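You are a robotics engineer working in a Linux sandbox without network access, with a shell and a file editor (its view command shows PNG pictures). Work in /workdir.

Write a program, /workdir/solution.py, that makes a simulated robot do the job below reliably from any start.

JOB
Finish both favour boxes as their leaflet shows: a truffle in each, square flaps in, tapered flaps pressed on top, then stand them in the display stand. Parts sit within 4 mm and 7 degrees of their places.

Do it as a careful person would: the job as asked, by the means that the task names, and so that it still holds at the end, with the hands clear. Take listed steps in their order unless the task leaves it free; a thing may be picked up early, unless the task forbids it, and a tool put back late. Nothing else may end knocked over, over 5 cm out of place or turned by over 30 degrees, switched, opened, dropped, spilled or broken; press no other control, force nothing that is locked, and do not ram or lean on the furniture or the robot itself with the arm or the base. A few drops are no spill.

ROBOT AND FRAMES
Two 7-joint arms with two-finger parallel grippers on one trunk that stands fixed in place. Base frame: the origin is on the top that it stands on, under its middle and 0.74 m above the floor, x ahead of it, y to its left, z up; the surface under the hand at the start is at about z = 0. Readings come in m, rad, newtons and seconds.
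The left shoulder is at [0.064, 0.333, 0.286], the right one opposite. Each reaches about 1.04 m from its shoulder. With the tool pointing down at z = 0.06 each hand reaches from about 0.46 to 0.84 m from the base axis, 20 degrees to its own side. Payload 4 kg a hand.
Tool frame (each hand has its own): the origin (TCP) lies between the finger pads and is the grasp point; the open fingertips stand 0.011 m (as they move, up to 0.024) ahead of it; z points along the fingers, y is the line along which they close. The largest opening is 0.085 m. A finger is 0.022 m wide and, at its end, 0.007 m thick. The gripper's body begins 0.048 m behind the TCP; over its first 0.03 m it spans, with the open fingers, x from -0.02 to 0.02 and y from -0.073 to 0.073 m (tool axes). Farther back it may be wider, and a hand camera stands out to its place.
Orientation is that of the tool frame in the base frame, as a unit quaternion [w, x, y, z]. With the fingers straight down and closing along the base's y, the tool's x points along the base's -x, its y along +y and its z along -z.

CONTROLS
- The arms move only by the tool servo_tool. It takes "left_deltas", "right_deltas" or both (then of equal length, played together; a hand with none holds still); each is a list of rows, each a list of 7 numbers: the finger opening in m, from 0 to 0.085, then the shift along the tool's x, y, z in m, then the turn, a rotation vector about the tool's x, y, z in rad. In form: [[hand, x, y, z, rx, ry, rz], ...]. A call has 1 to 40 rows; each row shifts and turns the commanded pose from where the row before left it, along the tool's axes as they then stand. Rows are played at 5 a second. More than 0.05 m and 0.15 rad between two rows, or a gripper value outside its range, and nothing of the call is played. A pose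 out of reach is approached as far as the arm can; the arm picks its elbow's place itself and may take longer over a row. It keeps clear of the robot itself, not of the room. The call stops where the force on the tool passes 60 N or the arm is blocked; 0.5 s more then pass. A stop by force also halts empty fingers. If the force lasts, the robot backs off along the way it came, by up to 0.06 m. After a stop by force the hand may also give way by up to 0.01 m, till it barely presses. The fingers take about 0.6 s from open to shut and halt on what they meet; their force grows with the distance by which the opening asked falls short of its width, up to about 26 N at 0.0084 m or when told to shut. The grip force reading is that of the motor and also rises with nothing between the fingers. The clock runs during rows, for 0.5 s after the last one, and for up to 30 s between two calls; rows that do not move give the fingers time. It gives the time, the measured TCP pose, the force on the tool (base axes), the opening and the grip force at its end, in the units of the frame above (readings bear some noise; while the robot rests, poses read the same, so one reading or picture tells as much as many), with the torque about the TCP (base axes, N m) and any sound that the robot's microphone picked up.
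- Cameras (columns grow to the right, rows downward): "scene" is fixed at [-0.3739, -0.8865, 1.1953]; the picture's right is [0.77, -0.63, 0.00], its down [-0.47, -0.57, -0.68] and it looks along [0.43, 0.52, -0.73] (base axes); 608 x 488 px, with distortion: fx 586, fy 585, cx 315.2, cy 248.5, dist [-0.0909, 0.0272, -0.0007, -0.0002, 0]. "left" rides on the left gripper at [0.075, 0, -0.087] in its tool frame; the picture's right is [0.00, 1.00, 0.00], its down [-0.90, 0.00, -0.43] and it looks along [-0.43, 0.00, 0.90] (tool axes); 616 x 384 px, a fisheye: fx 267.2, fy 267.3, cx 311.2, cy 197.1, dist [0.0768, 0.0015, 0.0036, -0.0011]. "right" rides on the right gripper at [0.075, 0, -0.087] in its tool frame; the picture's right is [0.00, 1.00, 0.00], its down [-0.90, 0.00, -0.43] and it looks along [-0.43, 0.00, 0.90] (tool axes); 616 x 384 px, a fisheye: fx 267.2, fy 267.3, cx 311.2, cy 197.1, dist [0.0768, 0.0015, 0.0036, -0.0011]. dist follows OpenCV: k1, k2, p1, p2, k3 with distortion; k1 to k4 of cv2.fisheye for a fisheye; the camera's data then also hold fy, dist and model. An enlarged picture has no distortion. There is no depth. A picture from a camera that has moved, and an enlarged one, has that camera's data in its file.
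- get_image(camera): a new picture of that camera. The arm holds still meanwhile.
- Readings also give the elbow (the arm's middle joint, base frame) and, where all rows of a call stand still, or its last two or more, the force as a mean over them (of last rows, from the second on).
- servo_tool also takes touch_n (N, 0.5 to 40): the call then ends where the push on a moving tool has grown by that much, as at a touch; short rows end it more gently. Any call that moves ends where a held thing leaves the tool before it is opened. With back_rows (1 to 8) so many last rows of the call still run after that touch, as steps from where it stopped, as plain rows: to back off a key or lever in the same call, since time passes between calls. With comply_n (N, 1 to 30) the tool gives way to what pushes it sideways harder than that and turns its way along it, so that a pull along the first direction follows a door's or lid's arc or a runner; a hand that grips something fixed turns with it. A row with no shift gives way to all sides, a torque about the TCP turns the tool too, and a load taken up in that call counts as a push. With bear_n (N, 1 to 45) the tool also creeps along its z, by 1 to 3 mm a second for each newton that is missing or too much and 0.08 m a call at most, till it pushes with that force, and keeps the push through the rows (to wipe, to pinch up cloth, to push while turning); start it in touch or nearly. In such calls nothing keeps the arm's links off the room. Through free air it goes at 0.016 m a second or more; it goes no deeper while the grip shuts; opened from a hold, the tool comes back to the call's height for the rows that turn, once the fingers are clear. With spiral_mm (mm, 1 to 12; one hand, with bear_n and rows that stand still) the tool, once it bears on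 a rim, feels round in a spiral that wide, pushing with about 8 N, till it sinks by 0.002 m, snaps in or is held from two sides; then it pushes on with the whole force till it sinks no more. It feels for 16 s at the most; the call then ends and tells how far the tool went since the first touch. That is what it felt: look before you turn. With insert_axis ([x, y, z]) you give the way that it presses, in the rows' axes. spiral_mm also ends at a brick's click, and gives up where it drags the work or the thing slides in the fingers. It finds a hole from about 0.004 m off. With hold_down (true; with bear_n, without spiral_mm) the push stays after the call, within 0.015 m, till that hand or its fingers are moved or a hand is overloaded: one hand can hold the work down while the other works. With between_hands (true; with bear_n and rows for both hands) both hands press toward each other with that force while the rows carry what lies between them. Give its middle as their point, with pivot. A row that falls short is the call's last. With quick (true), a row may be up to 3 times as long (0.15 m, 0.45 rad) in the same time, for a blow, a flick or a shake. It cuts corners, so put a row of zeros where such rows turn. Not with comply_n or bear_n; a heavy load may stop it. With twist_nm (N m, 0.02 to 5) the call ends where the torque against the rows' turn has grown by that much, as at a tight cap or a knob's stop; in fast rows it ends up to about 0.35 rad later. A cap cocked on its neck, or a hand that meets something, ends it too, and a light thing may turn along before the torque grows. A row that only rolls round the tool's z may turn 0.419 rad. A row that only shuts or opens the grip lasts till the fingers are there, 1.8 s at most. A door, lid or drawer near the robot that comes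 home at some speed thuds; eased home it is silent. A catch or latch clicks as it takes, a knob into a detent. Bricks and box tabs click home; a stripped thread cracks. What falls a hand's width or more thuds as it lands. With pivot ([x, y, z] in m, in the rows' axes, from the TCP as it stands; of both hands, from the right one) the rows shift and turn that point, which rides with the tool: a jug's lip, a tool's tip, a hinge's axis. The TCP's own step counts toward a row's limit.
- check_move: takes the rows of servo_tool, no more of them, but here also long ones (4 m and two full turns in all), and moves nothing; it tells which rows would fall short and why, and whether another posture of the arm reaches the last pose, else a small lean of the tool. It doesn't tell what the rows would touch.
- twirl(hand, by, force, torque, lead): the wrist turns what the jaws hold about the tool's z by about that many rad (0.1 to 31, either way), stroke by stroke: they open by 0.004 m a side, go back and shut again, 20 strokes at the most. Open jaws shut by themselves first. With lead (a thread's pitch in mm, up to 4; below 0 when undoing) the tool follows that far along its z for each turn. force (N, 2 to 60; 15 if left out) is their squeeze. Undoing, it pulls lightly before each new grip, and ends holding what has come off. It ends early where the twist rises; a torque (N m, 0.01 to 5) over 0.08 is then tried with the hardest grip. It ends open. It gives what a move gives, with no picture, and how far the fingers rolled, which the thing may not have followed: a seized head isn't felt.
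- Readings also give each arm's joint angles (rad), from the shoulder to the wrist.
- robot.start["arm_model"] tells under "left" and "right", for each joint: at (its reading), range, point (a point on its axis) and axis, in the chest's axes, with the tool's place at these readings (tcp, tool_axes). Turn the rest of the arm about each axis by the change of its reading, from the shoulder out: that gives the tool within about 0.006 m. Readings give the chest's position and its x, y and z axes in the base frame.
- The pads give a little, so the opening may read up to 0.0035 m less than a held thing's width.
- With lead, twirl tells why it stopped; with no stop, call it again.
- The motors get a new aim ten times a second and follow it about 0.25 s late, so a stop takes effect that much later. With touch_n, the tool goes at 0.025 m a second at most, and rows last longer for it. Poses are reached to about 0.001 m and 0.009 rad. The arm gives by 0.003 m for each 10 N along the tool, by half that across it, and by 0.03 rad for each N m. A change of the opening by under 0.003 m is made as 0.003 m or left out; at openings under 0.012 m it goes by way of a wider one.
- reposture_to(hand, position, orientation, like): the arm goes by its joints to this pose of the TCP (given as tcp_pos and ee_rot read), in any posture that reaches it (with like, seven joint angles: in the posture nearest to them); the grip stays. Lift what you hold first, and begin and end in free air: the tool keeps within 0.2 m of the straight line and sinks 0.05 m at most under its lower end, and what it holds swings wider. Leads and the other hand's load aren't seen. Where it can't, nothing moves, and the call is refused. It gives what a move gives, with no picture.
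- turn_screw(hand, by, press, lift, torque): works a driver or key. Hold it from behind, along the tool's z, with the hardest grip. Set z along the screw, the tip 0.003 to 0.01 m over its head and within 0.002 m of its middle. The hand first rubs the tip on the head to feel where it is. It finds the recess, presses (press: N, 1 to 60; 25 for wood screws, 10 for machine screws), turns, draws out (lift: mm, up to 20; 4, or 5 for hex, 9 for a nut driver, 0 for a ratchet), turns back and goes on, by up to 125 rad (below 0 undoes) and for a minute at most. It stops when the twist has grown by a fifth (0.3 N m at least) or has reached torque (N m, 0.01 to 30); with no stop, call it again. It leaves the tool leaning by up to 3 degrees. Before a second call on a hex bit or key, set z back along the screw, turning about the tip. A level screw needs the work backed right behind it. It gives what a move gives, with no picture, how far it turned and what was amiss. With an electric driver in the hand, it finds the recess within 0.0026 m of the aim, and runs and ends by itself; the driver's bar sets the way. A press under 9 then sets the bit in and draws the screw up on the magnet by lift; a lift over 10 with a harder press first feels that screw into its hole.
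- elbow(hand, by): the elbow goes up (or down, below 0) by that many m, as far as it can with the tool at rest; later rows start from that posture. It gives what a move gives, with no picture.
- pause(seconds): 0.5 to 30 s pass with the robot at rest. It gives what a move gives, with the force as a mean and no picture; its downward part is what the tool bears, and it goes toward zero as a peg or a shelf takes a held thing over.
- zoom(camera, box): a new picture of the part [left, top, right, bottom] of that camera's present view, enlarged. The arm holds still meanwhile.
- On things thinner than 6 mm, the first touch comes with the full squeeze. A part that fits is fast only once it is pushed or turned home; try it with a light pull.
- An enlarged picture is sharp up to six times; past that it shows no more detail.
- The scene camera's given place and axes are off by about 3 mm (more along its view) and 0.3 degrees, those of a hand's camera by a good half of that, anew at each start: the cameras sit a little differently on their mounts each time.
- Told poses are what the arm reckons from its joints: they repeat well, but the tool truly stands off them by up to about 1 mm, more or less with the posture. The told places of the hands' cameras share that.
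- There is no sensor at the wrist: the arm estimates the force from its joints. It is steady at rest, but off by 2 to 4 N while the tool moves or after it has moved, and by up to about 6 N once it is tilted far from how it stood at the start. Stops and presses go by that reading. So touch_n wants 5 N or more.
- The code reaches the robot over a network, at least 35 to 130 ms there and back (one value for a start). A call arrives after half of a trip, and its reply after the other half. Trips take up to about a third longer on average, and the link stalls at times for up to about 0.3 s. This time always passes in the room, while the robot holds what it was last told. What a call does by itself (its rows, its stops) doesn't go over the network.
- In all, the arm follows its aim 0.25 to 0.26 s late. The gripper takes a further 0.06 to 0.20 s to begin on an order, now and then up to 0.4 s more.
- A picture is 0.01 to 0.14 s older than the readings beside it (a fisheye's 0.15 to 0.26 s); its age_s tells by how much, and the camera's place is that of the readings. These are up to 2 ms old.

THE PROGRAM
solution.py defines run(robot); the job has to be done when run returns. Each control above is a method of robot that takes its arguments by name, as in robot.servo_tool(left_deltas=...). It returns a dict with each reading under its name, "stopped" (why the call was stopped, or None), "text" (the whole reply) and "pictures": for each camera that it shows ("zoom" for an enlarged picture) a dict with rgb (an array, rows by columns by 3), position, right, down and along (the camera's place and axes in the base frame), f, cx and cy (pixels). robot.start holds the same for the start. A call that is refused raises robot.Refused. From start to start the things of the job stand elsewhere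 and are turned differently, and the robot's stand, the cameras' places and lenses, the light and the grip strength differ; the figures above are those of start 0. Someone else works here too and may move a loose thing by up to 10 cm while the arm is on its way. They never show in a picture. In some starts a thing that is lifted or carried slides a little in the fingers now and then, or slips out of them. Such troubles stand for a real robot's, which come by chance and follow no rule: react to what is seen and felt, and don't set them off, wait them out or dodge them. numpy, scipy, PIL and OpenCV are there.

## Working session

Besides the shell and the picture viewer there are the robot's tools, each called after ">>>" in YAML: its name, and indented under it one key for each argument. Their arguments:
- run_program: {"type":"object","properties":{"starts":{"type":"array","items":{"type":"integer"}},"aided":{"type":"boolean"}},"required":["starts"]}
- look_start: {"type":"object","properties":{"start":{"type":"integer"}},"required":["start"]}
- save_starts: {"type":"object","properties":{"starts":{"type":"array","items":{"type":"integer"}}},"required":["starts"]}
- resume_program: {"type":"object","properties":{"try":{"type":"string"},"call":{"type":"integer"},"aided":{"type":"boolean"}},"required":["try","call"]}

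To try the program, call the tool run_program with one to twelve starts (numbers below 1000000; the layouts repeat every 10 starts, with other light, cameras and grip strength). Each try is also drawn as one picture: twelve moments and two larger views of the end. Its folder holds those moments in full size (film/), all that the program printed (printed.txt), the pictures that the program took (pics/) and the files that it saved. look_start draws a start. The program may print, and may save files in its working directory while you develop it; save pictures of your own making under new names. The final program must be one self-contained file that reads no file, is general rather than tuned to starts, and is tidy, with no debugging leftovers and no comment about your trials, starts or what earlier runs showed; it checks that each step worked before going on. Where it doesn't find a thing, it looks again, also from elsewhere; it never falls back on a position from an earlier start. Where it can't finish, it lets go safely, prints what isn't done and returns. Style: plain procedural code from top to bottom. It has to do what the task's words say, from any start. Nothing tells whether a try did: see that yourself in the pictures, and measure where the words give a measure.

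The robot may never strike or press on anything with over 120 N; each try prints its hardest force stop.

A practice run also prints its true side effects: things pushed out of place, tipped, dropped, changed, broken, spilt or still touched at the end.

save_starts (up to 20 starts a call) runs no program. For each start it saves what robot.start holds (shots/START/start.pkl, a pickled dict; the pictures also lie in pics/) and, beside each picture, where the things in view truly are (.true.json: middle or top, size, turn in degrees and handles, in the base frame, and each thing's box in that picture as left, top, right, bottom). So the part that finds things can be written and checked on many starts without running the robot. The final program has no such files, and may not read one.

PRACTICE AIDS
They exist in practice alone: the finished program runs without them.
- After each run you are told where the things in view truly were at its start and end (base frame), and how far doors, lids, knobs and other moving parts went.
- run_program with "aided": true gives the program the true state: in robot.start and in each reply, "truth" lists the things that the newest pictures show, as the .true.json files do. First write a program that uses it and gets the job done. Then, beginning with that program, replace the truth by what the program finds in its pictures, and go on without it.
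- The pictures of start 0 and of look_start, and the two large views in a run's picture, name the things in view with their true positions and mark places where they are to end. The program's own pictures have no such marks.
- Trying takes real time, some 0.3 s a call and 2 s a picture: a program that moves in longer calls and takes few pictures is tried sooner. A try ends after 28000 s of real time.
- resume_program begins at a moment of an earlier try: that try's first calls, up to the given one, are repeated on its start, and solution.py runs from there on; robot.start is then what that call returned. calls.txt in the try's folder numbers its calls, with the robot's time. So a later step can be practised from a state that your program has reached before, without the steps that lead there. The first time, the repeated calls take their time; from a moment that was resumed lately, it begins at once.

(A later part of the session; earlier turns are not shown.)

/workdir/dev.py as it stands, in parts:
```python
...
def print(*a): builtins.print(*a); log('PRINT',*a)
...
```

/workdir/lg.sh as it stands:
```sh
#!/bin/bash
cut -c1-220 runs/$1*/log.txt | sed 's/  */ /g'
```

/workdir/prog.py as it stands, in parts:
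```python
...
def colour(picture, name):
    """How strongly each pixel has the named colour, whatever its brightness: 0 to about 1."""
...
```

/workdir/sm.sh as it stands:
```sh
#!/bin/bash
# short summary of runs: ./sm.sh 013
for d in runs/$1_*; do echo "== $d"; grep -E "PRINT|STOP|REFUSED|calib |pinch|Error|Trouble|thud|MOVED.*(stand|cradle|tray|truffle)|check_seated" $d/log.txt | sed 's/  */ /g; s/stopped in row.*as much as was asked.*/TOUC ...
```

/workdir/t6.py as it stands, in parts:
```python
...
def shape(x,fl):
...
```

```bash
cd /workdir; ./sm.sh 013 | head -150
```

```text
== runs/013_start20
 calib left [-2.1 -1. 0.6]
 pinch depth 7.0
 pinch depth -1.0
 MOVED wrapped truffle [0.041, -0.249, 0.015] 18.0 -> [0.062, -0.222, 0.017] 18.0 1
 pinch depth 7.0
 calib right [ 1.2 -0.8 -0.4]
147 t279 l [ 214.2 -249.1 142.6] F [0.3 0.4 1.3] w1.0 g24 [ 1. 0.7 -0.5 1.6 0.5 0.6 -0.2] TOUCH
 fit 39 check_seated 0.91 [ 215. -253.8 13.6] -84.0 err base [ -3.5 -57.1 -45.2] mouth [ -3.9 -56.7 -45.2] roll 39.6 [90.7, 89.6, 89.7, 89.7]
178 t339 l [ 201.9 -120.5 141.8] F [-0.5 0.6 0. ] w1.0 g25 [ 0.8 0.5 -0.6 2. 0.5 0.4 -0.2] TOUCH
 fit 49 check_seated 0.96 [ 202.5 -124.3 13.3] -84.0 err base [-0. 0.4 1.6] mouth [-0.4 0.9 1.6] roll 0.2 [90.7, 89.6, 89.7, 89.7]
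PRINT Both boxes are filled, closed and standing in the stand.
== runs/013_start21
 calib left [ 0.2 -0.4 -0.3]
 pinch depth 2.0
 MOVED wrapped truffle [0.071, -0.144, 0.015] 148.0 -> [0.058, -0.165, 0.017] 148.0 1
 pinch depth 8.0
 pinch depth 1.0
 MOVED wrapped truffle [0.1, -0.231, 0.015] 108.0 -> [0.065, -0.196, 0.017] 108.0 1
 pinch depth 7.0
 calib right [-0. -0.7 -0.7]
 fit 44 check_seated 0.95 [ 257.1 -213.3 8.5] -85.2 err base [ 0.4 -1.3 -3.2] mouth [ 0.9 -1.4 -3.2] roll -1.0 [90.7, 89.6, 89.7, 89.7]
 fit 56 check_seated 0.95 [245.1 -83.8 8.8] -85.0 err base [ 0.6 -0.8 -3. ] mouth [ 1.3 -0.8 -3. ] roll -0.8 [90.7, 89.6, 89.7, 89.7]
PRINT Both boxes are filled, closed and standing in the stand.
== runs/013_start23
 calib left [ 0.1 -0.9 0.6]
 pinch depth 8.0
 pinch depth 7.0
PRINT Trying again: the left hand stopped short (out of reach).
PRINT Trying again: the left hand stopped short (out of reach).
PRINT Trying again: the left hand stopped short (out of reach).
PRINT Trying again: the left hand stopped short (out of reach).
PRINT Trying again: the left hand stopped short (out of reach).
 raise Trouble(f"the {hand} hand stopped short ({stopped or 'out of reach'})")
<run_path>.Trouble: the left hand stopped short (out of reach)
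== runs/013_start24
 calib left [ 1.5 2. -0.1]
 pinch depth 7.0
 pinch depth 7.0
 calib right [ 0. 0.1 -0.6]
134 t250 l [ 253.3 -311.5 139.4] F [ 0.9 -0.8 1.8] w1.0 g12 [ 1.3 0.8 0.2 1.3 -0.3 0.7 0.4] TOUCH
 fit 36 check_seated 0.96 [ 254. -316.9 11.7] -82.5 err base [-1. -1.1 -0. ] mouth [-0.5 -0.9 -0. ] roll 0.1 [89.6, 90.7, 89.7, 89.7]
165 t309 l [ 237.4 -184.2 139.7] F [ 1.1 -1.1 0.6] w1.0 g13 [ 1.3 0.5 0.2 1.8 -0.4 0.5 0.6] TOUCH
 fit 46 check_seated 0.96 [ 238.7 -188.2 11.9] -82.1 err base [-0.3 -0.9 0.2] mouth [ 0.2 -0.7 0.2] roll 0.5 [89.6, 90.7, 89.7, 89.7]
PRINT Both boxes are filled, closed and standing in the stand.
== runs/013_start25
 calib left [-1.9 1.5 1.6]
 pinch depth 8.0
 pinch depth 7.0
 calib right [ 1.5 -0.6 -1.4]
134 t241 l [ 223.9 -232.8 143.4] F [0.5 0.7 1.7] w1.2 g24 [-1.4 -0.8 -2.2 1.6 -1.1 0.9 1.2] TOUCH
 fit 36 check_seated 0.95 [ 222.3 -236.3 15. ] -92.3 err base [ -3.7 -51.1 -43.2] mouth [ -4.1 -50.7 -43.2] roll 47.6 [89.6, 90.7, 89.7, 89.7]
 check_seated(bot, well)
 File "solution.py", line 920, in check_seated
 raise Trouble("a box does not stand true in its well")
<run_path>.Trouble: a box does not stand true in its well
== runs/013_start26
 calib left [ 0.7 -2. -0.2]
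 pinch depth 8.0
 pinch depth 4.0
 calib right [ 1.5 -1.7 -0. ]
136 t253 l [ 206.9 -323.7 141.2] F [-1. -0.2 2.1] w1.1 g33 [ 1. 0.9 -0.6 1.3 0.5 0.8 0.1] TOUCH
 fit 36 check_seated 0.84 [ 207.6 -328.5 9.2] -95.7 err base [ 2.1 0.5 -2.6] mouth [ 1.5 1.7 -2.6] roll -1.5 [90.7, 89.6, 89.7, 89.7]
167 t315 l [ 216.6 -196.3 140.1] F [ 1.4 -0.2 0.4] w1.1 g34 [ 0.8 0.7 -0.7 1.7 0.5 0.6 0.1] TOUCH
 fit 46 check_seated 0.89 [ 217.5 -199. 8.9] -95.6 err base [ 1.8 1.3 -2.8] mouth [ 1.3 1.7 -2.8] roll -0.6 [90.7, 89.6, 89.7, 89.7]
PRINT Both boxes are filled, closed and standing in the stand.
== runs/013_start27
 calib left [-0.6 -0.7 -0.1]
 MOVED wrapped truffle [0.094, -0.166, 0.015] -50.0 -> [0.083, -0.195, 0.015] -54.0 0
PRINT Trying again: the truffle is no longer in its place.
 pinch depth 1.0
 MOVED wrapped truffle [0.082, -0.195, 0.015] -54.0 -> [0.092, -0.165, 0.017] -54.0 2
 pinch depth 8.0
 pinch depth 7.0
 calib right [-0.9 0.4 -1. ]
158 t283 l [ 205.6 -248.3 141.6] F [-0.1 0.2 0.7] w1.1 g20 [ 1.4 0.6 0.2 1.6 -0.4 0.6 0.6] TOUCH
 fit 43 check_seated 0.95 [ 204.6 -253.4 11. ] -90.3 err base [-0.9 0.6 -0.5] mouth [-1.6 1.3 -0.5] roll 0.6 [90.7, 89.6, 89.7, 89.7]
189 t342 l [ 207. -118.6 141.8] F [1.4 0.3 2. ] w1.1 g21 [ 1.3 0.4 0.2 2. -0.5 0.4 0.9] TOUCH
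 fit 53 check_seated 0.93 [ 206. -122.9 11.1] -90.3 err base [ -28.8 -19.6 -108.6] mouth [ 5.4 17.3 125.7] roll -54.8 [89.6, 90.7, 89.6, 89.7]
PRINT Both boxes are filled, closed and standing in the stand.
== runs/013_start28
 calib left [ 0.2 0.6 -0. ]
 pinch depth 6.0
 pinch depth 7.0
 calib right [ 0.5 1. -0.2]
134 t248 l [ 227.1 -223.2 140.9] F [ 0.3 -0.9 0.5] w1.1 g36 [ 1.5 0.6 0.5 1.7 -0.7 0.7 1.1] TOUCH
 fit 36 check_seated 0.91 [ 228.3 -227.4 9.9] -95.7 err base [ 3.3 0.6 -1.8] mouth [ 3.4 0.9 -1.8] roll -0.8 [90.7, 89.6, 89.7, 89.7]
165 t307 l [239. -94.6 142.4] F [-1.1 0.1 1.3] w1.1 g35 [ 1.3 0.4 0.3 2.1 -1. 0.5 1.5] TOUCH
 fit 46 check_seated 0.91 [240.9 -99.4 9.1] -96.0 err base [ 2.9 0.4 -2.7] mouth [ 2. 2.6 -2.7] roll -0.2 [90.7, 89.6, 89.7, 89.7]
PRINT Both boxes are filled, closed and standing in the stand.
== runs/013_start29
 calib left [-1.2 -0.1 0.1]
 pinch depth 7.0
 pinch depth 7.0
 MOVED wrapped truffle [0.112, -0.215, 0.111] -12.0 -> [0.157, -0.273, 0.018] -22.0 51
48 t102 l [137. 9.1 205. ] F [-0.4 -1.2 -1.1] w20.0 g0 [ 1.5 0.2 0.3 2. -0.1 0.9 -0.6] head pan, tilt: [0.033, 1.019] stopped in row 13 (left hand): the held thing left t
PRINT Trying again: the left hand stopped short (stopped in row 13 (left hand): the held thing left the tool; the commanded pose is now the measured one).
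 MOVED wrapped truffle [0.157, -0.273, 0.018] -22.0 -> [0.141, -0.281, 0.011] -143.0 103
 pinch depth 7.0
 calib right [-0.3 1.9 -2.6]
150 t284 l [ 245.5 -240.6 142.1] F [-2.2 -0.3 2.6] w1.3 g34 [ 1.4 0.7 0.3 1.6 -0.6 0.7 0.9] head pan, tilt: [0.033, 1.019] TOUCH
 fit 41 check_seated 0.95 [ 244.3 -243.2 11.6] -92.5 err base [ 4.1 -53.5 -47.2] mouth [ 3.8 -52.6 -47.2] roll -0.0 [90.7, 89.6, 89.6, 89.7]
181 t342 l [ 249.9 -109.8 143.3] F [-0.1 0.2 2. ] w1.3 g33 [ 1.2 0.4 0.3 2. -0.6 0.5 1.1] head pan, tilt: [0.033, 1.019] TOUCH
 fit 51 check_seated 0.96 [ 248.9 -113.1 12.5] -92.2 err base [ 8.7 76.7 -46.2] mouth [ 8.3 77.8 -46.2] roll 0.3 [90.7, 89.6, 89.6, 89.7]
PRINT Both boxes are filled, closed and standing in the stand.
```

```bash
cd /workdir; ./lg.sh 013_start23 | cut -c1-200 | head -75
```

```text
1 t2 r [ 364.1 -527.8 380. ] F [1.4 0.1 1.2] w85.2 g0 [-0. 0.1 0.6 1.5 -0.1 1.5 -2.5]
2 t8 r [ 220.1 -649.8 350.2] F [1.7 2.3 0.3] w85.2 g0 [-0.8 0.1 0.4 1.6 -0. 1.4 -0.4]
3 t10 l [335.2 -31.7 380.4] F [-2. 1.9 0.9] w85.2 g0 [ 1. 0.3 0.1 1.2 -0. 1.6 2.3]
4 t14 l [319.9 420.3 379.4] F [-1. 0.6 0.1] w85.2 g0 [-0.1 -0.1 0.2 1.7 0. 1.5 1.9]
5 t19 l [240.5 109.8 299.3] F [-1.2 0.2 -0.5] w85.2 g0 [ 0.3 -0. -0.5 1.9 -0. 1.3 2.1]
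 box 1 open 0.81 332 [114.8 175.5 130.1] [ 6.2 7.5 -13.2 -14. ] err base [ 2.3 0.5 -0.9] mouth [ 2.8 0.6 -0.9] roll -0.9 [5.0, 6.0, -16.0, -15.0]
 box 2 open 0.84 498 [114.7 46.7 128.1] [ 5.2 7.1 -15. -14.8] err base [ 2.2 1.7 -2.9] mouth [ 2.5 1.7 -2.9] roll -1.1 [5.0, 6.0, -16.0, -15.0]
9 t29 l [125. 26.9 204.8] F [-1.6 0.1 0.6] w85.2 g0 [ 0.8 0.2 -0.6 2.1 0.1 0.9 -0.7]
 box 3 open 0.99 590 [112.7 46.6 127.1] [ 5.5 6.6 -15.3 -13.7] err base [ 0.2 1.6 -3.9] mouth [ 1.4 1.8 -3.9] roll -1.0 [5.0, 6.0, -16.0, -15.0]
11 t34 l [188. 46.7 205. ] F [-0.8 1.1 1.3] w85.2 g0 [ 0.2 0.3 -1.1 2. 0.4 1. 1.4]
 box 4 squares in 0.76 321 [114.5 46.8 133.5] [ 90. 90. -12.4 -10.4] err base [2. 1.8 2.5] mouth [3.3 1.9 2.5] roll -0.8 [5.0, 6.0, -16.0, -15.0]
 fit 4 calibrate 0.67 [115.2 46.6 133.5] -89.9 err base [2.7 1.6 2.5] mouth [3.8 1.7 2.5] roll -0.8 [5.0, 6.0, -16.0, -15.0]
 calib left [ 0.1 -0.9 0.6]
13 t38 l [189.6 175.3 205.5] F [-2. -0.1 0.2] w35.5 g0 [-0.3 -0.2 -1. 2.3 -0.2 1. 2.4]
 box 5 open 0.76 219 [114.7 175.5 130.3] [ 6.6 8.7 -13.3 -11.6] err base [ 2.2 0.5 -0.7] mouth [ 2.7 0.5 -0.7] roll -1.0 [5.0, 6.0, -16.0, -15.0]
15 t45 l [ 130.4 -130.2 219.4] F [-0.9 -0.1 0.3] w35.5 g0 [ 1.4 0.5 -0.1 1.6 0. 1.1 0.1]
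 truffles 6 [[72.0, -167.0, 15.0], [81.0, -249.0, 15.0]] true [[0.069, -0.168, 0.015], [0.078, -0.251, 0.015]]
18 t47 l [ 72.9 -167.6 131.2] F [-1.7 0.3 0.7] w35.5 g0 [ 1.6 0.6 0. 1.6 -0. 0.9 -0.5]
19 t50 l [ 72.9 -167.3 91.2] F [-1.3 -0.1 0.6] w35.5 g0 [ 1.6 0.7 0. 1.6 -0. 0.8 -0.5]
 truffles 7 [[72.0, -168.0, 15.0]] true [[0.069, -0.168, 0.015], [0.078, -0.251, 0.015]]
21 t52 l [ 72.3 -166.8 54.9] F [-0.8 1.3 0.5] w35.5 g0 [ 1.6 0.7 0. 1.7 -0. 0.7 -0.5]
 truffles 8 [[72.0, -169.0, 15.0]] true [[0.069, -0.168, 0.015], [0.078, -0.251, 0.015]]
23 t54 l [ 71.4 -168.7 30.8] F [-1. -0.1 -0.1] w35.5 g0 [ 1.6 0.8 0. 1.7 -0.1 0.7 -0.5]
24 t56 l [ 71.4 -168.8 31. ] F [-1. -0.1 0. ] w24.8 g18 [ 1.6 0.8 0. 1.7 -0.1 0.7 -0.5]
 pinch depth 8.0
25 t58 l [ 71.8 -168.9 131.3] F [-2.6 0.3 -0.2] w24.8 g18 [ 1.6 0.6 0.1 1.6 -0. 0.9 -0.5]
26 t61 l [124.6 155.5 204.4] F [-1.7 -0.2 0.2] w24.8 g18 [ 1.4 -0.2 0.2 2.4 0. 0.9 -0.5]
 box 9 open 0.95 386 [114. 176.8 129. ] [ 3.2 9.6 -16.8 -11.5] err base [ 1.5 1.8 -2. ] mouth [ 2.7 2. -2. ] roll -1.1 [5.0, 6.0, -16.0, -15.0]
29 t63 l [115. 176.9 204.2] F [-2.2 -0.2 -0.6] w24.8 g18 [ 1.4 -0.2 0.2 2.4 0. 1. -0.5]
30 t65 l [113.8 177. 165.6] F [-1.1 0.2 1.3] w24.8 g18 [ 1.4 -0.1 0.2 2.5 0. 0.8 -0.5]
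31 t66 l [113.8 176.9 165.6] F [-1.1 0.3 1.4] w31.3 g0 [ 1.4 -0.1 0.2 2.5 0. 0.8 -0.5]
32 t68 l [114.4 176.9 204.9] F [-0.9 0.6 0.3] w31.3 g0 [ 1.4 -0.2 0.1 2.4 0. 1. -0.5]
33 t73 l [189. 177. 204.4] F [-1.1 1.3 -0.5] w36.0 g0 [ 1.8 -0.2 0.8 2.4 0.2 0.9 1.8]
 box 10 open 0.93 474 [116.7 175.7 130.4] [ 5.5 9. -13.1 -12.1] err base [ 2.2 0.7 -0.6] mouth [ 5.7 0.7 -0.7] roll -0.5 [5.0, 6.0, -16.0, -15.6]
35 t76 l [188.7 46.8 204.7] F [-0.9 1.9 -1. ] w36.0 g0 [ 1.9 0.2 0.9 2.1 -0.2 0.9 2. ]
 box 11 open 0.93 468 [115. 46.1 130.3] [ 5.3 8.7 -14.4 -11. ] err base [ 2.5 1.1 -0.7] mouth [ 3.3 1.2 -0.7] roll -0.7 [5.0, 6.0, -16.0, -15.0]
37 t80 l [ 129.3 -129.9 220.1] F [-1. 1.7 0.4] w36.4 g0 [ 2.1 0.6 1.1 1.6 -0.6 1.3 0.7]
 truffles 12 [[81.0, -249.0, 15.0]] true [[0.111, 0.177, 0.072], [0.078, -0.251, 0.015]]
40 t84 l [ 81.4 -169.3 100.2] F [-0.3 0.7 0.7] w36.0 g0 [ 2.1 0.8 0.9 2.4 -2.5 0.9 2.4]
41 t87 l [ 80.9 -196.5 71.8] F [-1.5 1.1 1.1] w36.0 g0 [ 1.9 0.8 0.6 2.3 -2.7 0.8 2.5]
 truffles 13 [[80.0, -250.0, 15.0]] true [[0.111, 0.177, 0.072], [0.078, -0.251, 0.015]]
43 t89 l [ 81.4 -222.5 47.4] F [-1.4 0.5 1. ] w36.0 g0 [ 1.9 0.9 0.5 2.3 -2.7 0.8 2.6]
 truffles 14 [[80.0, -250.0, 15.0]] true [[0.111, 0.177, 0.072], [0.078, -0.251, 0.015]]
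45 t92 l [ 80.2 -240.9 30.6] F [-1.3 0. 1.1] w36.0 g0 [ 1.8 0.9 0.4 2.2 -2.8 0.7 2.7]
46 t93 l [ 79.9 -241.1 30.7] F [-1.3 0. 1.2] w24.8 g18 [ 1.8 0.9 0.4 2.2 -2.8 0.7 2.7]
 pinch depth 7.0
47 t95 l [ 80.1 -170.3 100.7] F [-1.1 -1. 0.9] w24.8 g18 [ 1.9 0.7 0.6 2.4 -2.6 0.8 2.6]
48 t100 l [124.7 26.2 205. ] F [-1.9 0.2 -0.2] w24.8 g18 [ 0.8 0.2 -0.7 2.1 -3. -0.9 2.4]
 box 15 open 0.93 367 [114.3 46.5 129.1] [ 3.5 9. -16.8 -11.6] err base [ 1.8 1.5 -1.9] mouth [ 2.9 1.7 -2. ] roll -1.0 [5.0, 6.0, -16.0, -15.0]
51 t101 l [114. 46. 205.1] F [-1.1 0.4 -0.5] w24.8 g18 [ 0.8 0.1 -0.7 2.1 -3. -0.9 2.4]
52 t103 l [114.3 46.8 165.4] F [-2. -0.1 -0.1] w24.8 g18 [ 0.8 0.2 -0.7 2.2 -2.9 -0.8 2.3]
53 t104 l [114.3 46.9 165.3] F [-2. -0.1 0. ] w31.3 g0 [ 0.8 0.2 -0.7 2.2 -2.9 -0.8 2.3]
54 t106 l [114.7 46.4 204.6] F [-0.6 1. 0.2] w31.3 g0 [ 0.7 0.1 -0.7 2.1 -3. -0.9 2.4]
55 t110 l [180.2 46.8 204.7] F [-0.5 0.9 0.5] w36.4 g0 [ 0.5 1.4 -2.2 2.1 -2.1 -2.1 3.1] left hand out of reach, approached as far as the arm can: row 18 (row 18: joint 6, 7 at its end (1 is at the sh
PRINT Trying again: the left hand stopped short (out of reach).
56 t111 l [179.5 47.7 204.4] F [-0.2 0.5 0.3] w36.4 g0 [ 0.5 1.4 -2.2 2.1 -2.1 -2. 3.1] left hand out of reach, approached as far as the arm can: row 2 (row 2: joint 6, 7 at its end (1 is at the shoul
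PRINT Trying again: the left hand stopped short (out of reach).
57 t112 l [179.2 47.4 204.9] F [0.5 0.6 0.6] w36.4 g0 [ 0.5 1.4 -2.2 2.1 -2.1 -2. 3.1] left hand out of reach, approached as far as the arm can: row 2 (row 2: joint 6, 7 at its end (1 is at the should
PRINT Trying again: the left hand stopped short (out of reach).
58 t113 l [178.3 48.2 205.2] F [0.5 0. 0.4] w36.4 g0 [ 0.5 1.4 -2.2 2.1 -2.1 -2. 3.1] left hand out of reach, approached as far as the arm can: row 2 (row 2: joint 6, 7 at its end (1 is at the shoulde
PRINT Trying again: the left hand stopped short (out of reach).
59 t114 l [176.9 48.2 205.1] F [0.4 0.2 0.6] w36.4 g0 [ 0.5 1.4 -2.2 2.1 -2.1 -2. 3.1] left hand out of reach, approached as far as the arm can: row 2 (row 2: joint 6, 7 at its end (1 is at the should
PRINT Trying again: the left hand stopped short (out of reach).
60 t115 l [176.9 48.2 205.1] F [0.4 0.2 0.5] w36.4 g0 [ 0.5 1.4 -2.2 2.1 -2.1 -2. 3.1] left hand out of reach, approached as far as the arm can: row 2 (row 2: joint 6, 7 at its end (1 is at the should
Traceback (most recent call last):
 File "solution.py", line 1022, in run
 try: _run(Spy(robot))
 ~~~~^^^^^^^^^^^^
 File "solution.py", line 932, in run
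 with_retries(fill, bot, boxes, index, tries=6)
 ~~~~~~~~~~~~^^^^^^^^^^^^^^^^^^^^^^^^^^^^^^^^^^
 File "solution.py", line 570, in with_retries
 return step(bot, *arguments)
 File "solution.py", line 751, in fill
 box = inspect(bot, "left", boxes, index, camera_over, TRUFFLE_OPEN)
```

```bash
cd /workdir; ./lg.sh 013_start25 | cut -c1-200 | awk 'NR<12 || NR>150' | head -70
```

```text
1 t1 r [ 363.1 -480.3 379.8] F [2. 0.4 0.7] w85.1 g0 [ 0.1 0. 0.7 1.6 -0. 1.5 -2.6]
2 t8 r [ 219.7 -649.8 349.6] F [ 2.6 -1. 1.7] w85.1 g0 [-0.8 0.1 0.4 1.6 -0. 1.4 -0.4]
3 t10 l [330.7 -60.2 380. ] F [0.4 1.4 0.9] w85.1 g0 [ 0.9 0.4 -0.2 1.1 0.1 1.6 2.1]
4 t13 l [319.7 420.5 380.6] F [ 0.6 -0.7 -0.1] w85.1 g0 [-0.1 -0.1 0.2 1.7 0. 1.5 1.9]
5 t19 l [239.2 109.7 299.6] F [0.3 0. 1.3] w85.1 g0 [ 0.3 -0. -0.5 1.9 -0. 1.3 2.1]
 box 1 open 0.91 446 [109.3 174.7 132.7] [ 6.2 4.7 -16. -14.8] err base [-3.2 -0.3 1.7] mouth [-2. -0.2 1.6] roll -0.7 [5.0, 6.0, -16.0, -15.0]
 box 2 open 0.88 576 [109.6 43.8 132.1] [ 5. 3.7 -15.9 -15.4] err base [-2.9 -1.2 1.1] mouth [-1.6 -1.2 1.1] roll -0.5 [5.0, 6.0, -16.0, -15.0]
9 t28 l [118.7 24.5 203.7] F [1.1 0.9 0.9] w85.1 g0 [ 0.8 0.2 -0.6 2.1 0.1 0.9 -0.8]
 box 3 open 0.99 570 [113.2 46. 133.4] [ 6.2 3.6 -16.2 -15.6] err base [0.7 1. 2.4] mouth [1.7 0.9 2.4] roll -1.0 [5.0, 6.0, -16.0, -15.0]
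11 t34 l [188.2 46.1 204.7] F [-0.4 0.4 1.6] w85.1 g0 [ 0.2 0.3 -1.1 2. 0.4 1. 1.4]
 box 4 open 0.96 549 [109.6 44.1 133. ] [ 5.3 4.2 -16.6 -15.6] err base [-2.9 -0.9 2. ] mouth [-1.3 -1. 1.9] roll -0.6 [5.0, 6.0, -16.0, -15.0]
```

```bash
cd /workdir; ./lg.sh 013_start29 | cut -c1-260 | sed 's/head pan, tilt: \[[^]]*\]//' | grep -n "" | sed -n 40,72p; echo; ./lg.sh 013_start21 | cut -c1-200 | tail -22
```

```text
40:41 t90 l [ 108.5 -219.2 89.7] F [ 0.1 -0.2 0. ] w36.0 g0 [ 1.6 0.8 0.4 1.5 -0.6 0.9 -1.4] 
41: truffles 13 [[91.0, -227.0, 15.0]] true [[0.13, 0.192, 0.072], [0.09, -0.229, 0.015]]
42:43 t93 l [ 100.4 -224. 55. ] F [ 0.6 -0.7 0.6] w36.0 g0 [ 1.5 0.8 0.3 1.6 -0.7 0.8 -1.4] 
43: truffles 14 [[91.0, -227.0, 15.0]] true [[0.13, 0.192, 0.072], [0.09, -0.229, 0.015]]
44:45 t95 l [ 94.2 -225.1 31.6] F [0.5 0.4 1.7] w36.0 g0 [ 1.5 0.9 0.3 1.6 -0.7 0.8 -1.4] 
45:46 t97 l [ 95.2 -225.2 31.7] F [-0.2 0.3 0.7] w24.5 g19 [ 1.5 0.9 0.3 1.6 -0.7 0.8 -1.3] 
46: pinch depth 7.0
47:47 t99 l [ 116.6 -212.5 128.1] F [-0.3 -1.8 -2. ] w24.5 g19 [ 1.6 0.7 0.4 1.5 -0.6 1. -1.4] 
48: MOVED wrapped truffle [0.112, -0.215, 0.111] -12.0 -> [0.157, -0.273, 0.018] -22.0 51
49:48 t102 l [137. 9.1 205. ] F [-0.4 -1.2 -1.1] w20.0 g0 [ 1.5 0.2 0.3 2. -0.1 0.9 -0.6]  stopped in row 13 (left hand): the held thing left the tool; the commanded pose is now the mea
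50:PRINT Trying again: the left hand stopped short (stopped in row 13 (left hand): the held thing left the tool; the commanded pose is now the measured one).
51: MOVED wrapped truffle [0.157, -0.273, 0.018] -22.0 -> [0.141, -0.281, 0.011] -143.0 103
52:49 t107 l [205.3 56.6 204.9] F [-0.7 -0.9 0.4] w36.0 g0 [ 1.1 0.1 0.1 2.1 -0. 0.9 1.9] 
53: box 15 open 1.00 586 [129.9 56.4 130.7] [ 5.5 5.1 -15.8 -14.6] err base [-0.6 0.6 -0.3] mouth [ 0.7 0.6 -0.3] roll -0.6 [5.0, 6.0, -16.0, -15.0]
54:51 t112 l [ 129.4 -130.2 220.6] F [ 0.9 1. -1. ] w36.0 g0 [ 1.6 0.4 0.2 1.6 -0.1 1.1 0.2] 
55: truffles 16 [] true [[0.13, 0.192, 0.072], [0.141, -0.281, 0.011]]
56:53 t116 l [ 219.7 -149.9 260.1] F [-0.5 -0.1 -1.1] w36.0 g0 [ 1.2 0.5 -0.1 1.3 0. 1.3 1.7] 
57: truffles 17 [[141.0, -282.0, 11.0]] true [[0.13, 0.192, 0.072], [0.141, -0.281, 0.011]]
58:56 t122 l [ 171.3 -282.3 123.5] F [ 0.7 0.9 -1.2] w36.0 g0 [ 1.5 1. 0.5 1. -0.6 1.4 -1. ] 
59:57 t124 l [ 161.4 -281.6 85.2] F [ 0.8 -0.5 0.1] w36.0 g0 [ 1.5 1. 0.5 1. -0.7 1.3 -1. ] 
60: truffles 18 [[142.0, -281.0, 11.0]] true [[0.13, 0.192, 0.072], [0.141, -0.281, 0.011]]
61:59 t127 l [ 152.6 -281.3 51.2] F [ 0. -0.5 -1. ] w36.0 g0 [ 1.5 1.1 0.4 1.1 -0.7 1.3 -1. ] 
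62: truffles 19 [[141.0, -281.0, 11.0]] true [[0.13, 0.192, 0.072], [0.141, -0.281, 0.011]]
63:61 t129 l [ 145.5 -281. 27.3] F [ 0.3 -0.3 -0.4] w36.0 g0 [ 1.5 1.1 0.4 1.1 -0.7 1.2 -0.9] 
64:62 t130 l [ 145.7 -281. 27.3] F [-0.3 -0.3 -0.1] w24.5 g20 [ 1.5 1.1 0.4 1.1 -0.7 1.2 -0.9] 
65: pinch depth 7.0
66:63 t133 l [ 171.8 -280.7 123.9] F [ 0.1 -0.1 -3.3] w24.5 g20 [ 1.4 1. 0.5 1. -0.6 1.4 -1. ] 
67:64 t136 l [139.5 35.6 206.1] F [-0.5 -2.1 -1.4] w24.5 g20 [ 1.7 0.1 0.4 2.1 -0.1 0.9 -0.4] 
68: box 20 open 0.89 356 [130.2 57.2 130.4] [ 5.1 5.4 -16.7 -15.2] err base [-0.3 1.4 -0.6] mouth [ 1.8 1.4 -0.6] roll -1.6 [5.0, 6.0, -16.0, -15.0]
69:67 t138 l [130.2 56.7 206.4] F [-0.4 -0.8 -0.9] w24.5 g19 [ 1.7 0.1 0.4 2.2 -0. 0.9 -0.5] 
70:68 t140 l [130.3 56.6 166.9] F [ 0.2 -1.6 0.2] w24.5 g19 [ 1.7 0.2 0.5 2.2 -0.1 0.8 -0.4] 
71:69 t141 l [130.3 56.5 166.9] F [ 1.1 -0.6 -0.2] w31.1 g0 [ 1.7 0.2 0.5 2.2 -0.1 0.8 -0.4] 
72:70 t142 l [130.1 57.6 206.1] F [-0.4 -0.7 -1.6] w31.1 g0 [ 1.8 0.1 0.5 2.2 -0. 0.9 -0.5] 

182 t342 l [315.4 99.1 479.7] F [-0.4 -1.9 0.4] w29.9 g0 [ 2. -1.4 1.1 2.4 -0.6 0.2 1.6]
183 t344 l [315.5 99.1 479.7] F [ 0.1 -2. 1. ] w1.1 g36 [ 2. -1.4 1.1 2.4 -0.5 0.2 1.6]
184 t345 r [321.4 -25.2 460.2] F [ 1.8 -1.6 1.6] w80.3 g0 [ 0. 0.3 0. 2.4 -1.6 1.7 0.3]
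185 t347 r [321.1 -84.9 449.1] F [ 1.9 -0.9 0.6] w80.3 g0 [-0.1 0.3 0.1 2.4 -1.4 1.9 0.4]
186 t352 r [ 219.6 -650.3 349.2] F [1.3 0.4 1.6] w80.3 g0 [-0.6 0.1 0.6 1.6 -0.1 1.4 -0.4]
187 t356 l [230.3 -20.6 330.2] F [ 0.3 -1.5 -0.8] w1.1 g36 [ 1.5 -0. 0.6 1.9 -0.2 1. 0.7]
189 t357 l [ 229.9 -119.9 300. ] F [-0.6 -0.5 0.5] w1.1 g36 [ 1.5 0.2 0.5 1.8 -0.4 0.8 0.8]
191 t360 l [229.8 59.6 329.6] F [-0.2 -1.3 -0.3] w1.1 g36 [ 1.5 -0.2 0.6 2. -0.1 1. 0.7]
193 t362 l [241.2 -41.6 201.8] F [-0.9 -0.6 -0.3] w1.1 g36 [ 1.4 0.2 0.5 2.1 -0.5 0.6 0.9]
 held 52 left [-41.5 0. 128.1] [0. 0.3 0.4] match 0.92 err base [ 0.1 -1. -5.3] mouth [ 0.2 -1.7 -5.3] roll -0.3 [90.7, 89.6, 89.6, 89.6]
 fit 53 well_in 0.65 [244.4 -83.9 11. ] -84.4 [([0.25, -0.147, 0.011], -85.0)]
196 t364 l [241.4 -53.5 170.3] F [-0.9 -0.4 -0.3] w1.1 g37 [ 1.4 0.3 0.5 2.1 -0.6 0.5 1. ]
 held 54 left [-41.1 0.1 127.3] [0.2 0.3 0.8] match 0.95 err base [ 0.2 -1. -4.3] mouth [-0.1 -1.4 -4.3] roll 0.3 [90.7, 89.6, 89.6, 89.6]
 fit 55 well_in 0.55 [244.3 -83.9 11. ] -84.3 [([0.25, -0.147, 0.011], -85.0)]
199 t366 l [244.4 -78.6 165.1] F [ 0.2 -0.7 0.4] w1.1 g36 [ 1.4 0.3 0.5 2.1 -0.7 0.5 1. ]
 MOVED favour box [0.244, -0.083, 0.097] 95.0 -> [0.245, -0.083, 0.073] 95.0 0
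200 t369 l [244.7 -78.3 140.9] F [-1.1 -1. 2.1] w1.1 g36 [ 1.3 0.4 0.4 2.1 -0.7 0.5 1.1]
201 t371 l [244.7 -78.3 139.9] F [-0.4 -0.2 -1.2] w29.9 g0 [ 1.3 0.4 0.4 2.1 -0.8 0.5 1.1]
202 t373 l [244.4 -78.1 200.2] F [-0.7 -0.5 -1.3] w29.9 g0 [ 1.5 0.3 0.5 2. -0.5 0.6 0.9]
 fit 56 check_seated 0.95 [245.1 -83.8 8.8] -85.0 err base [ 0.6 -0.8 -3. ] mouth [ 1.3 -0.8 -3. ] roll -0.8 [90.7, 89.6, 89.7, 89.7]
204 t377 l [320.5 421.3 378.9] F [-0.1 -1.5 0.3] w29.9 g0 [ 1.3 -0.5 1.1 1.7 0.4 1.7 1.3]
PRINT Both boxes are filled, closed and standing in the stand.
```

```bash
cd /workdir; cat vt.py; cat > dv.py <<'E'
import pickle, cv2, numpy as np, sys
def load(run):
    D=pickle.load(open(f'runs/{run}/data.pkl','rb'))
    for d in D:
        p=d['pic']; p['rgb']=cv2.imdecode(p['rgb'],1)
        for k in('red','green','gold','blue'): p.pop(k,None)
    return D
def sheet(pics,out,cols=4,w=400):
    ims=[cv2.resize(p[:,:,::-1],(w,int(w*p.shape[0]/p.shape[1]))) for p in pics]
    h=max(i.shape[0] for i in ims); ims=[np.pad(i,((0,h-i.shape[0]),(0,0),(0,0))) for i in ims]
    while len(ims)%cols: ims.append(ims[0]*0)
    cv2.imwrite(out,np.vstack([np.hstack(ims[i:i+cols]) for i in range(0,len(ims),cols)]))
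E
python3 -c "
from dv import *
from prog import *
D=load('013_start23')
ps=[D[i]['pic'] for i in (3,4,5,11)]
sheet([p['rgb'] for p in ps]+[np.dstack([colour(p,'red')*255]*3).astype(np.uint8) for p in ps],'v.png')
"
```

```text
import pickle,glob,time,numpy as np,cv2
import p1
from p1 import *
np.set_printoptions(precision=1,suppress=True,linewidth=200)
def P(d,z=True):
    p=dict(d['zoom' if z else 'cam']); h=d['hand']; p['hand']=(*d['pose'][h],d['w'][h]); return p
def draw(pic,layers,pose,lowest=-1,size=500):
    im=np.ascontiguousarray(pic['rgb'][:,:,::-1]).copy()
    _,pts,inw=expected_edges(pic,layers,pose,lowest)
    for u,v in project(pic,pts): cv2.circle(im,(int(u*8),int(v*8)),10,(0,255,0),-1,shift=3)
    for h in finger_hulls(pic): cv2.polylines(im,[h],True,(255,200,0))
    return cv2.resize(im,(size*im.shape[1]//im.shape[0],size),interpolation=cv2.INTER_AREA)
def sheet(ims,cols,f='pics/m.png'):
    h=max(i.shape[0] for i in ims); w=max(i.shape[1] for i in ims); W=np.zeros((h*((len(ims)+cols-1)//cols),w*cols,3),np.uint8)
    for k,i in enumerate(ims): W[h*(k//cols):h*(k//cols)+i.shape[0],w*(k%cols):w*(k%cols)+i.shape[1]]=i
    cv2.imwrite(f,W)
def truetop(d):
    out=[]
    for which in('first','second'):
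        K=d['K']; Q=np.array([v[0]['pivot'] for k,v in K.items() if k.startswith(which) and 'flap' in k]); a=K[which+' favour box front square flap'][0]['axis']
        out.append((Q.mean(0),heading(a)-135))
    p=d['pose'][d['hand']][0]
    return min(out,key=lambda o:np.linalg.norm(o[0]-p))
FILES=[f for f in sorted(glob.glob('runs/0[01][09]_start*/data.pkl')) if f[14] not in '02']
def load(f): return pickle.load(open(f,'rb'))
def truebox(K,near):
    out=[]
    for which in('first','second'):
        g=lambda n:np.array(K[f'{which} favour box {n} flap'][0]['pivot'])
        c=(g('front square')+g('back square')+g('front tapered')+g('back tapered'))/4
        ax=lambda n:np.array(K[f'{which} favour box {n} flap'][0]['axis'])
        a,b=ax('front square')-ax('back square'),ax('front tapered')-ax('back tapered')
        z=unit(np.cross(a,b)); ce=min([np.array(x['centre']) for x in K['favour box']],key=lambda p:np.linalg.norm(p-c))
        if z@(ce-c)<0: z=-z
        x=rotation(z*np.pi/4)@unit(g('front square')-g('back square'))
        out.append((c,frame(z,x)))
    return min(out,key=lambda o:np.linalg.norm(o[0]-near))
def err(pose,tr,R):
    x=pose[1][:,0]*np.sign(pose[1][:,0]@tr[1][:,0])
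    return f"base {(pose[0]-tr[0])@R*1000} mouth {(pose[0]+pose[1][:,2]*HEIGHT-tr[0]-tr[1][:,2]*HEIGHT)@R*1000} roll {np.degrees(x@tr[1][:,1]):.1f}"
```

View /workdir/v.png

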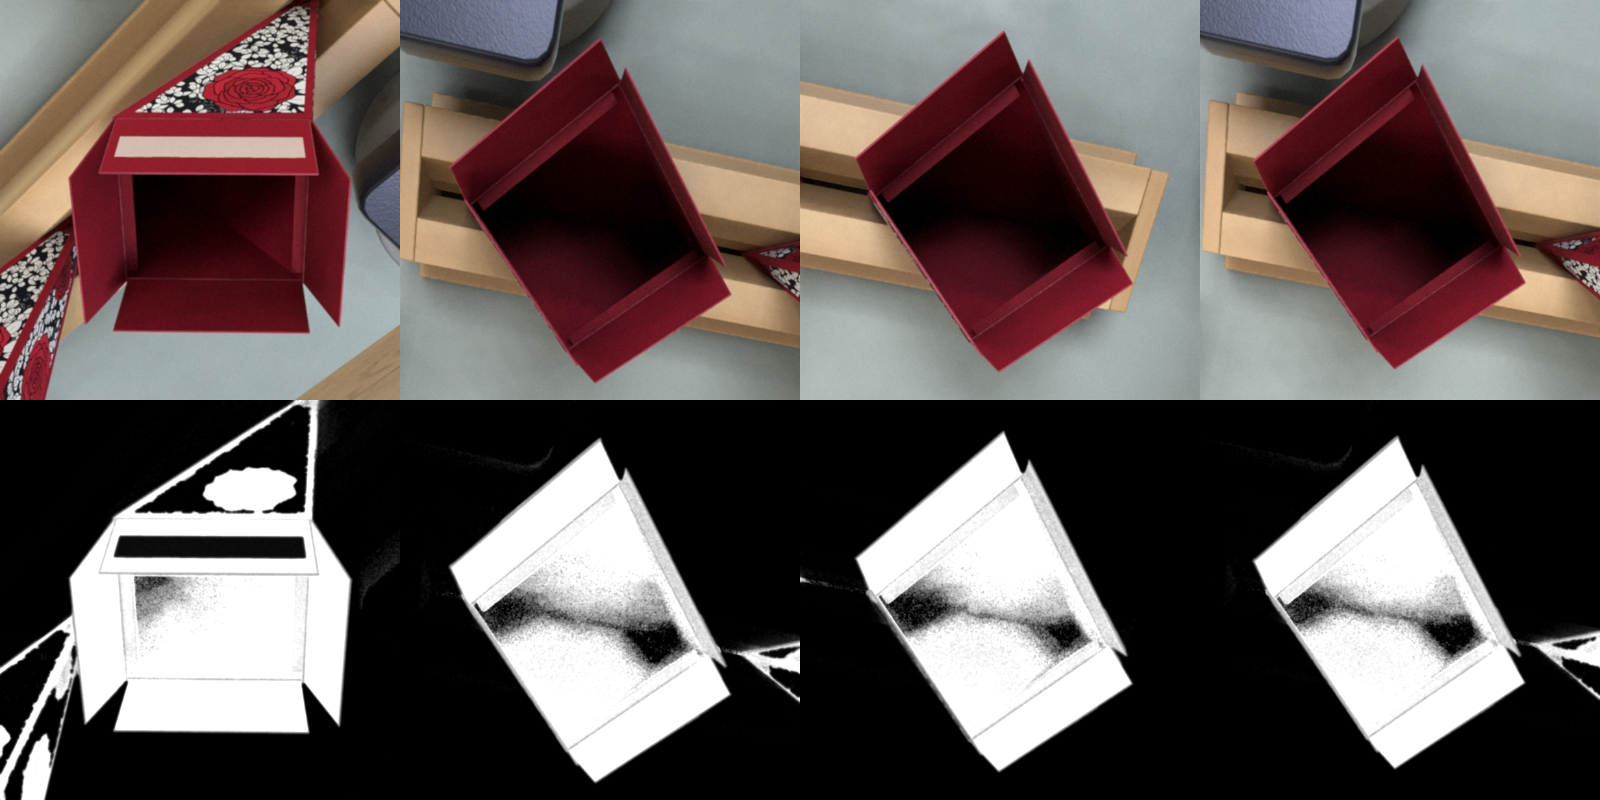

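```bash
cd /workdir; python3 - <<'E'
import json,glob
for f in ['shots/0/pics/000_scene.true.json']+sorted(glob.glob('shots/[1-3]/pics/*scene.true.json')):
    try: J=json.load(open(f))
    except Exception as e: print(e); continue
    J=J if isinstance(J,list) else J.get('things',J)
    for x in J:
        if 'flap' in x['name']: continue
        print({k:v for k,v in x.items() if k not in('box',)})
    print()
    break
E
ls shots/0 shots/0/pics
```

```text
{'name': 'display stand', 'centre': [0.209, -0.188, 0.011], 'size': [0.27, 0.11, 0.021], 'yaw': -84.0, 'tilt': 0, 'foot_top_z': [0.0, 0.021]}
{'name': 'favour box', 'centre': [0.11, 0.181, 0.07], 'size': [0.1, 0.071, 0.123], 'yaw': -87.0, 'tilt': 179, 'foot_top_z': [0.007, 0.132]}
{'name': 'wrapped truffle', 'centre': [0.079, -0.161, 0.015], 'size': [0.025, 0.024, 0.022], 'yaw': -96.0, 'tilt': 0, 'foot_top_z': [0.004, 0.026]}
{'name': 'favour box', 'centre': [0.116, 0.051, 0.07], 'size': [0.1, 0.071, 0.123], 'yaw': -87.0, 'tilt': 179, 'foot_top_z': [0.007, 0.132]}
{'name': 'wrapped truffle', 'centre': [0.041, -0.249, 0.015], 'size': [0.025, 0.024, 0.022], 'yaw': 18.0, 'tilt': 0, 'foot_top_z': [0.004, 0.026]}
{'name': 'folded cream t-shirt', 'centre': [0.312, -0.655, 0.031], 'size': [0.189, 0.229, 0.021], 'yaw': -89.0, 'tilt': 0, 'foot_top_z': [0.018, 0.043]}
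{'name': 'folded cream t-shirt', 'centre': [0.315, -0.651, 0.01], 'size': [0.189, 0.229, 0.021], 'yaw': -91.0, 'tilt': 0, 'foot_top_z': [-0.002, 0.022]}
{'name': 'favour box leaflet', 'centre': [0.412, 0.061, 0.133], 'size': [0.42, 0.193, 0.265], 'yaw': -89.0, 'tilt': 0, 'foot_top_z': [0.0, 0.265]}

shots/0:
pics
start.pkl

shots/0/pics:
000_left.json
000_left.png
000_left.true.json
000_right.json
000_right.png
000_right.true.json
000_scene.json
000_scene.png
000_scene.true.json
```

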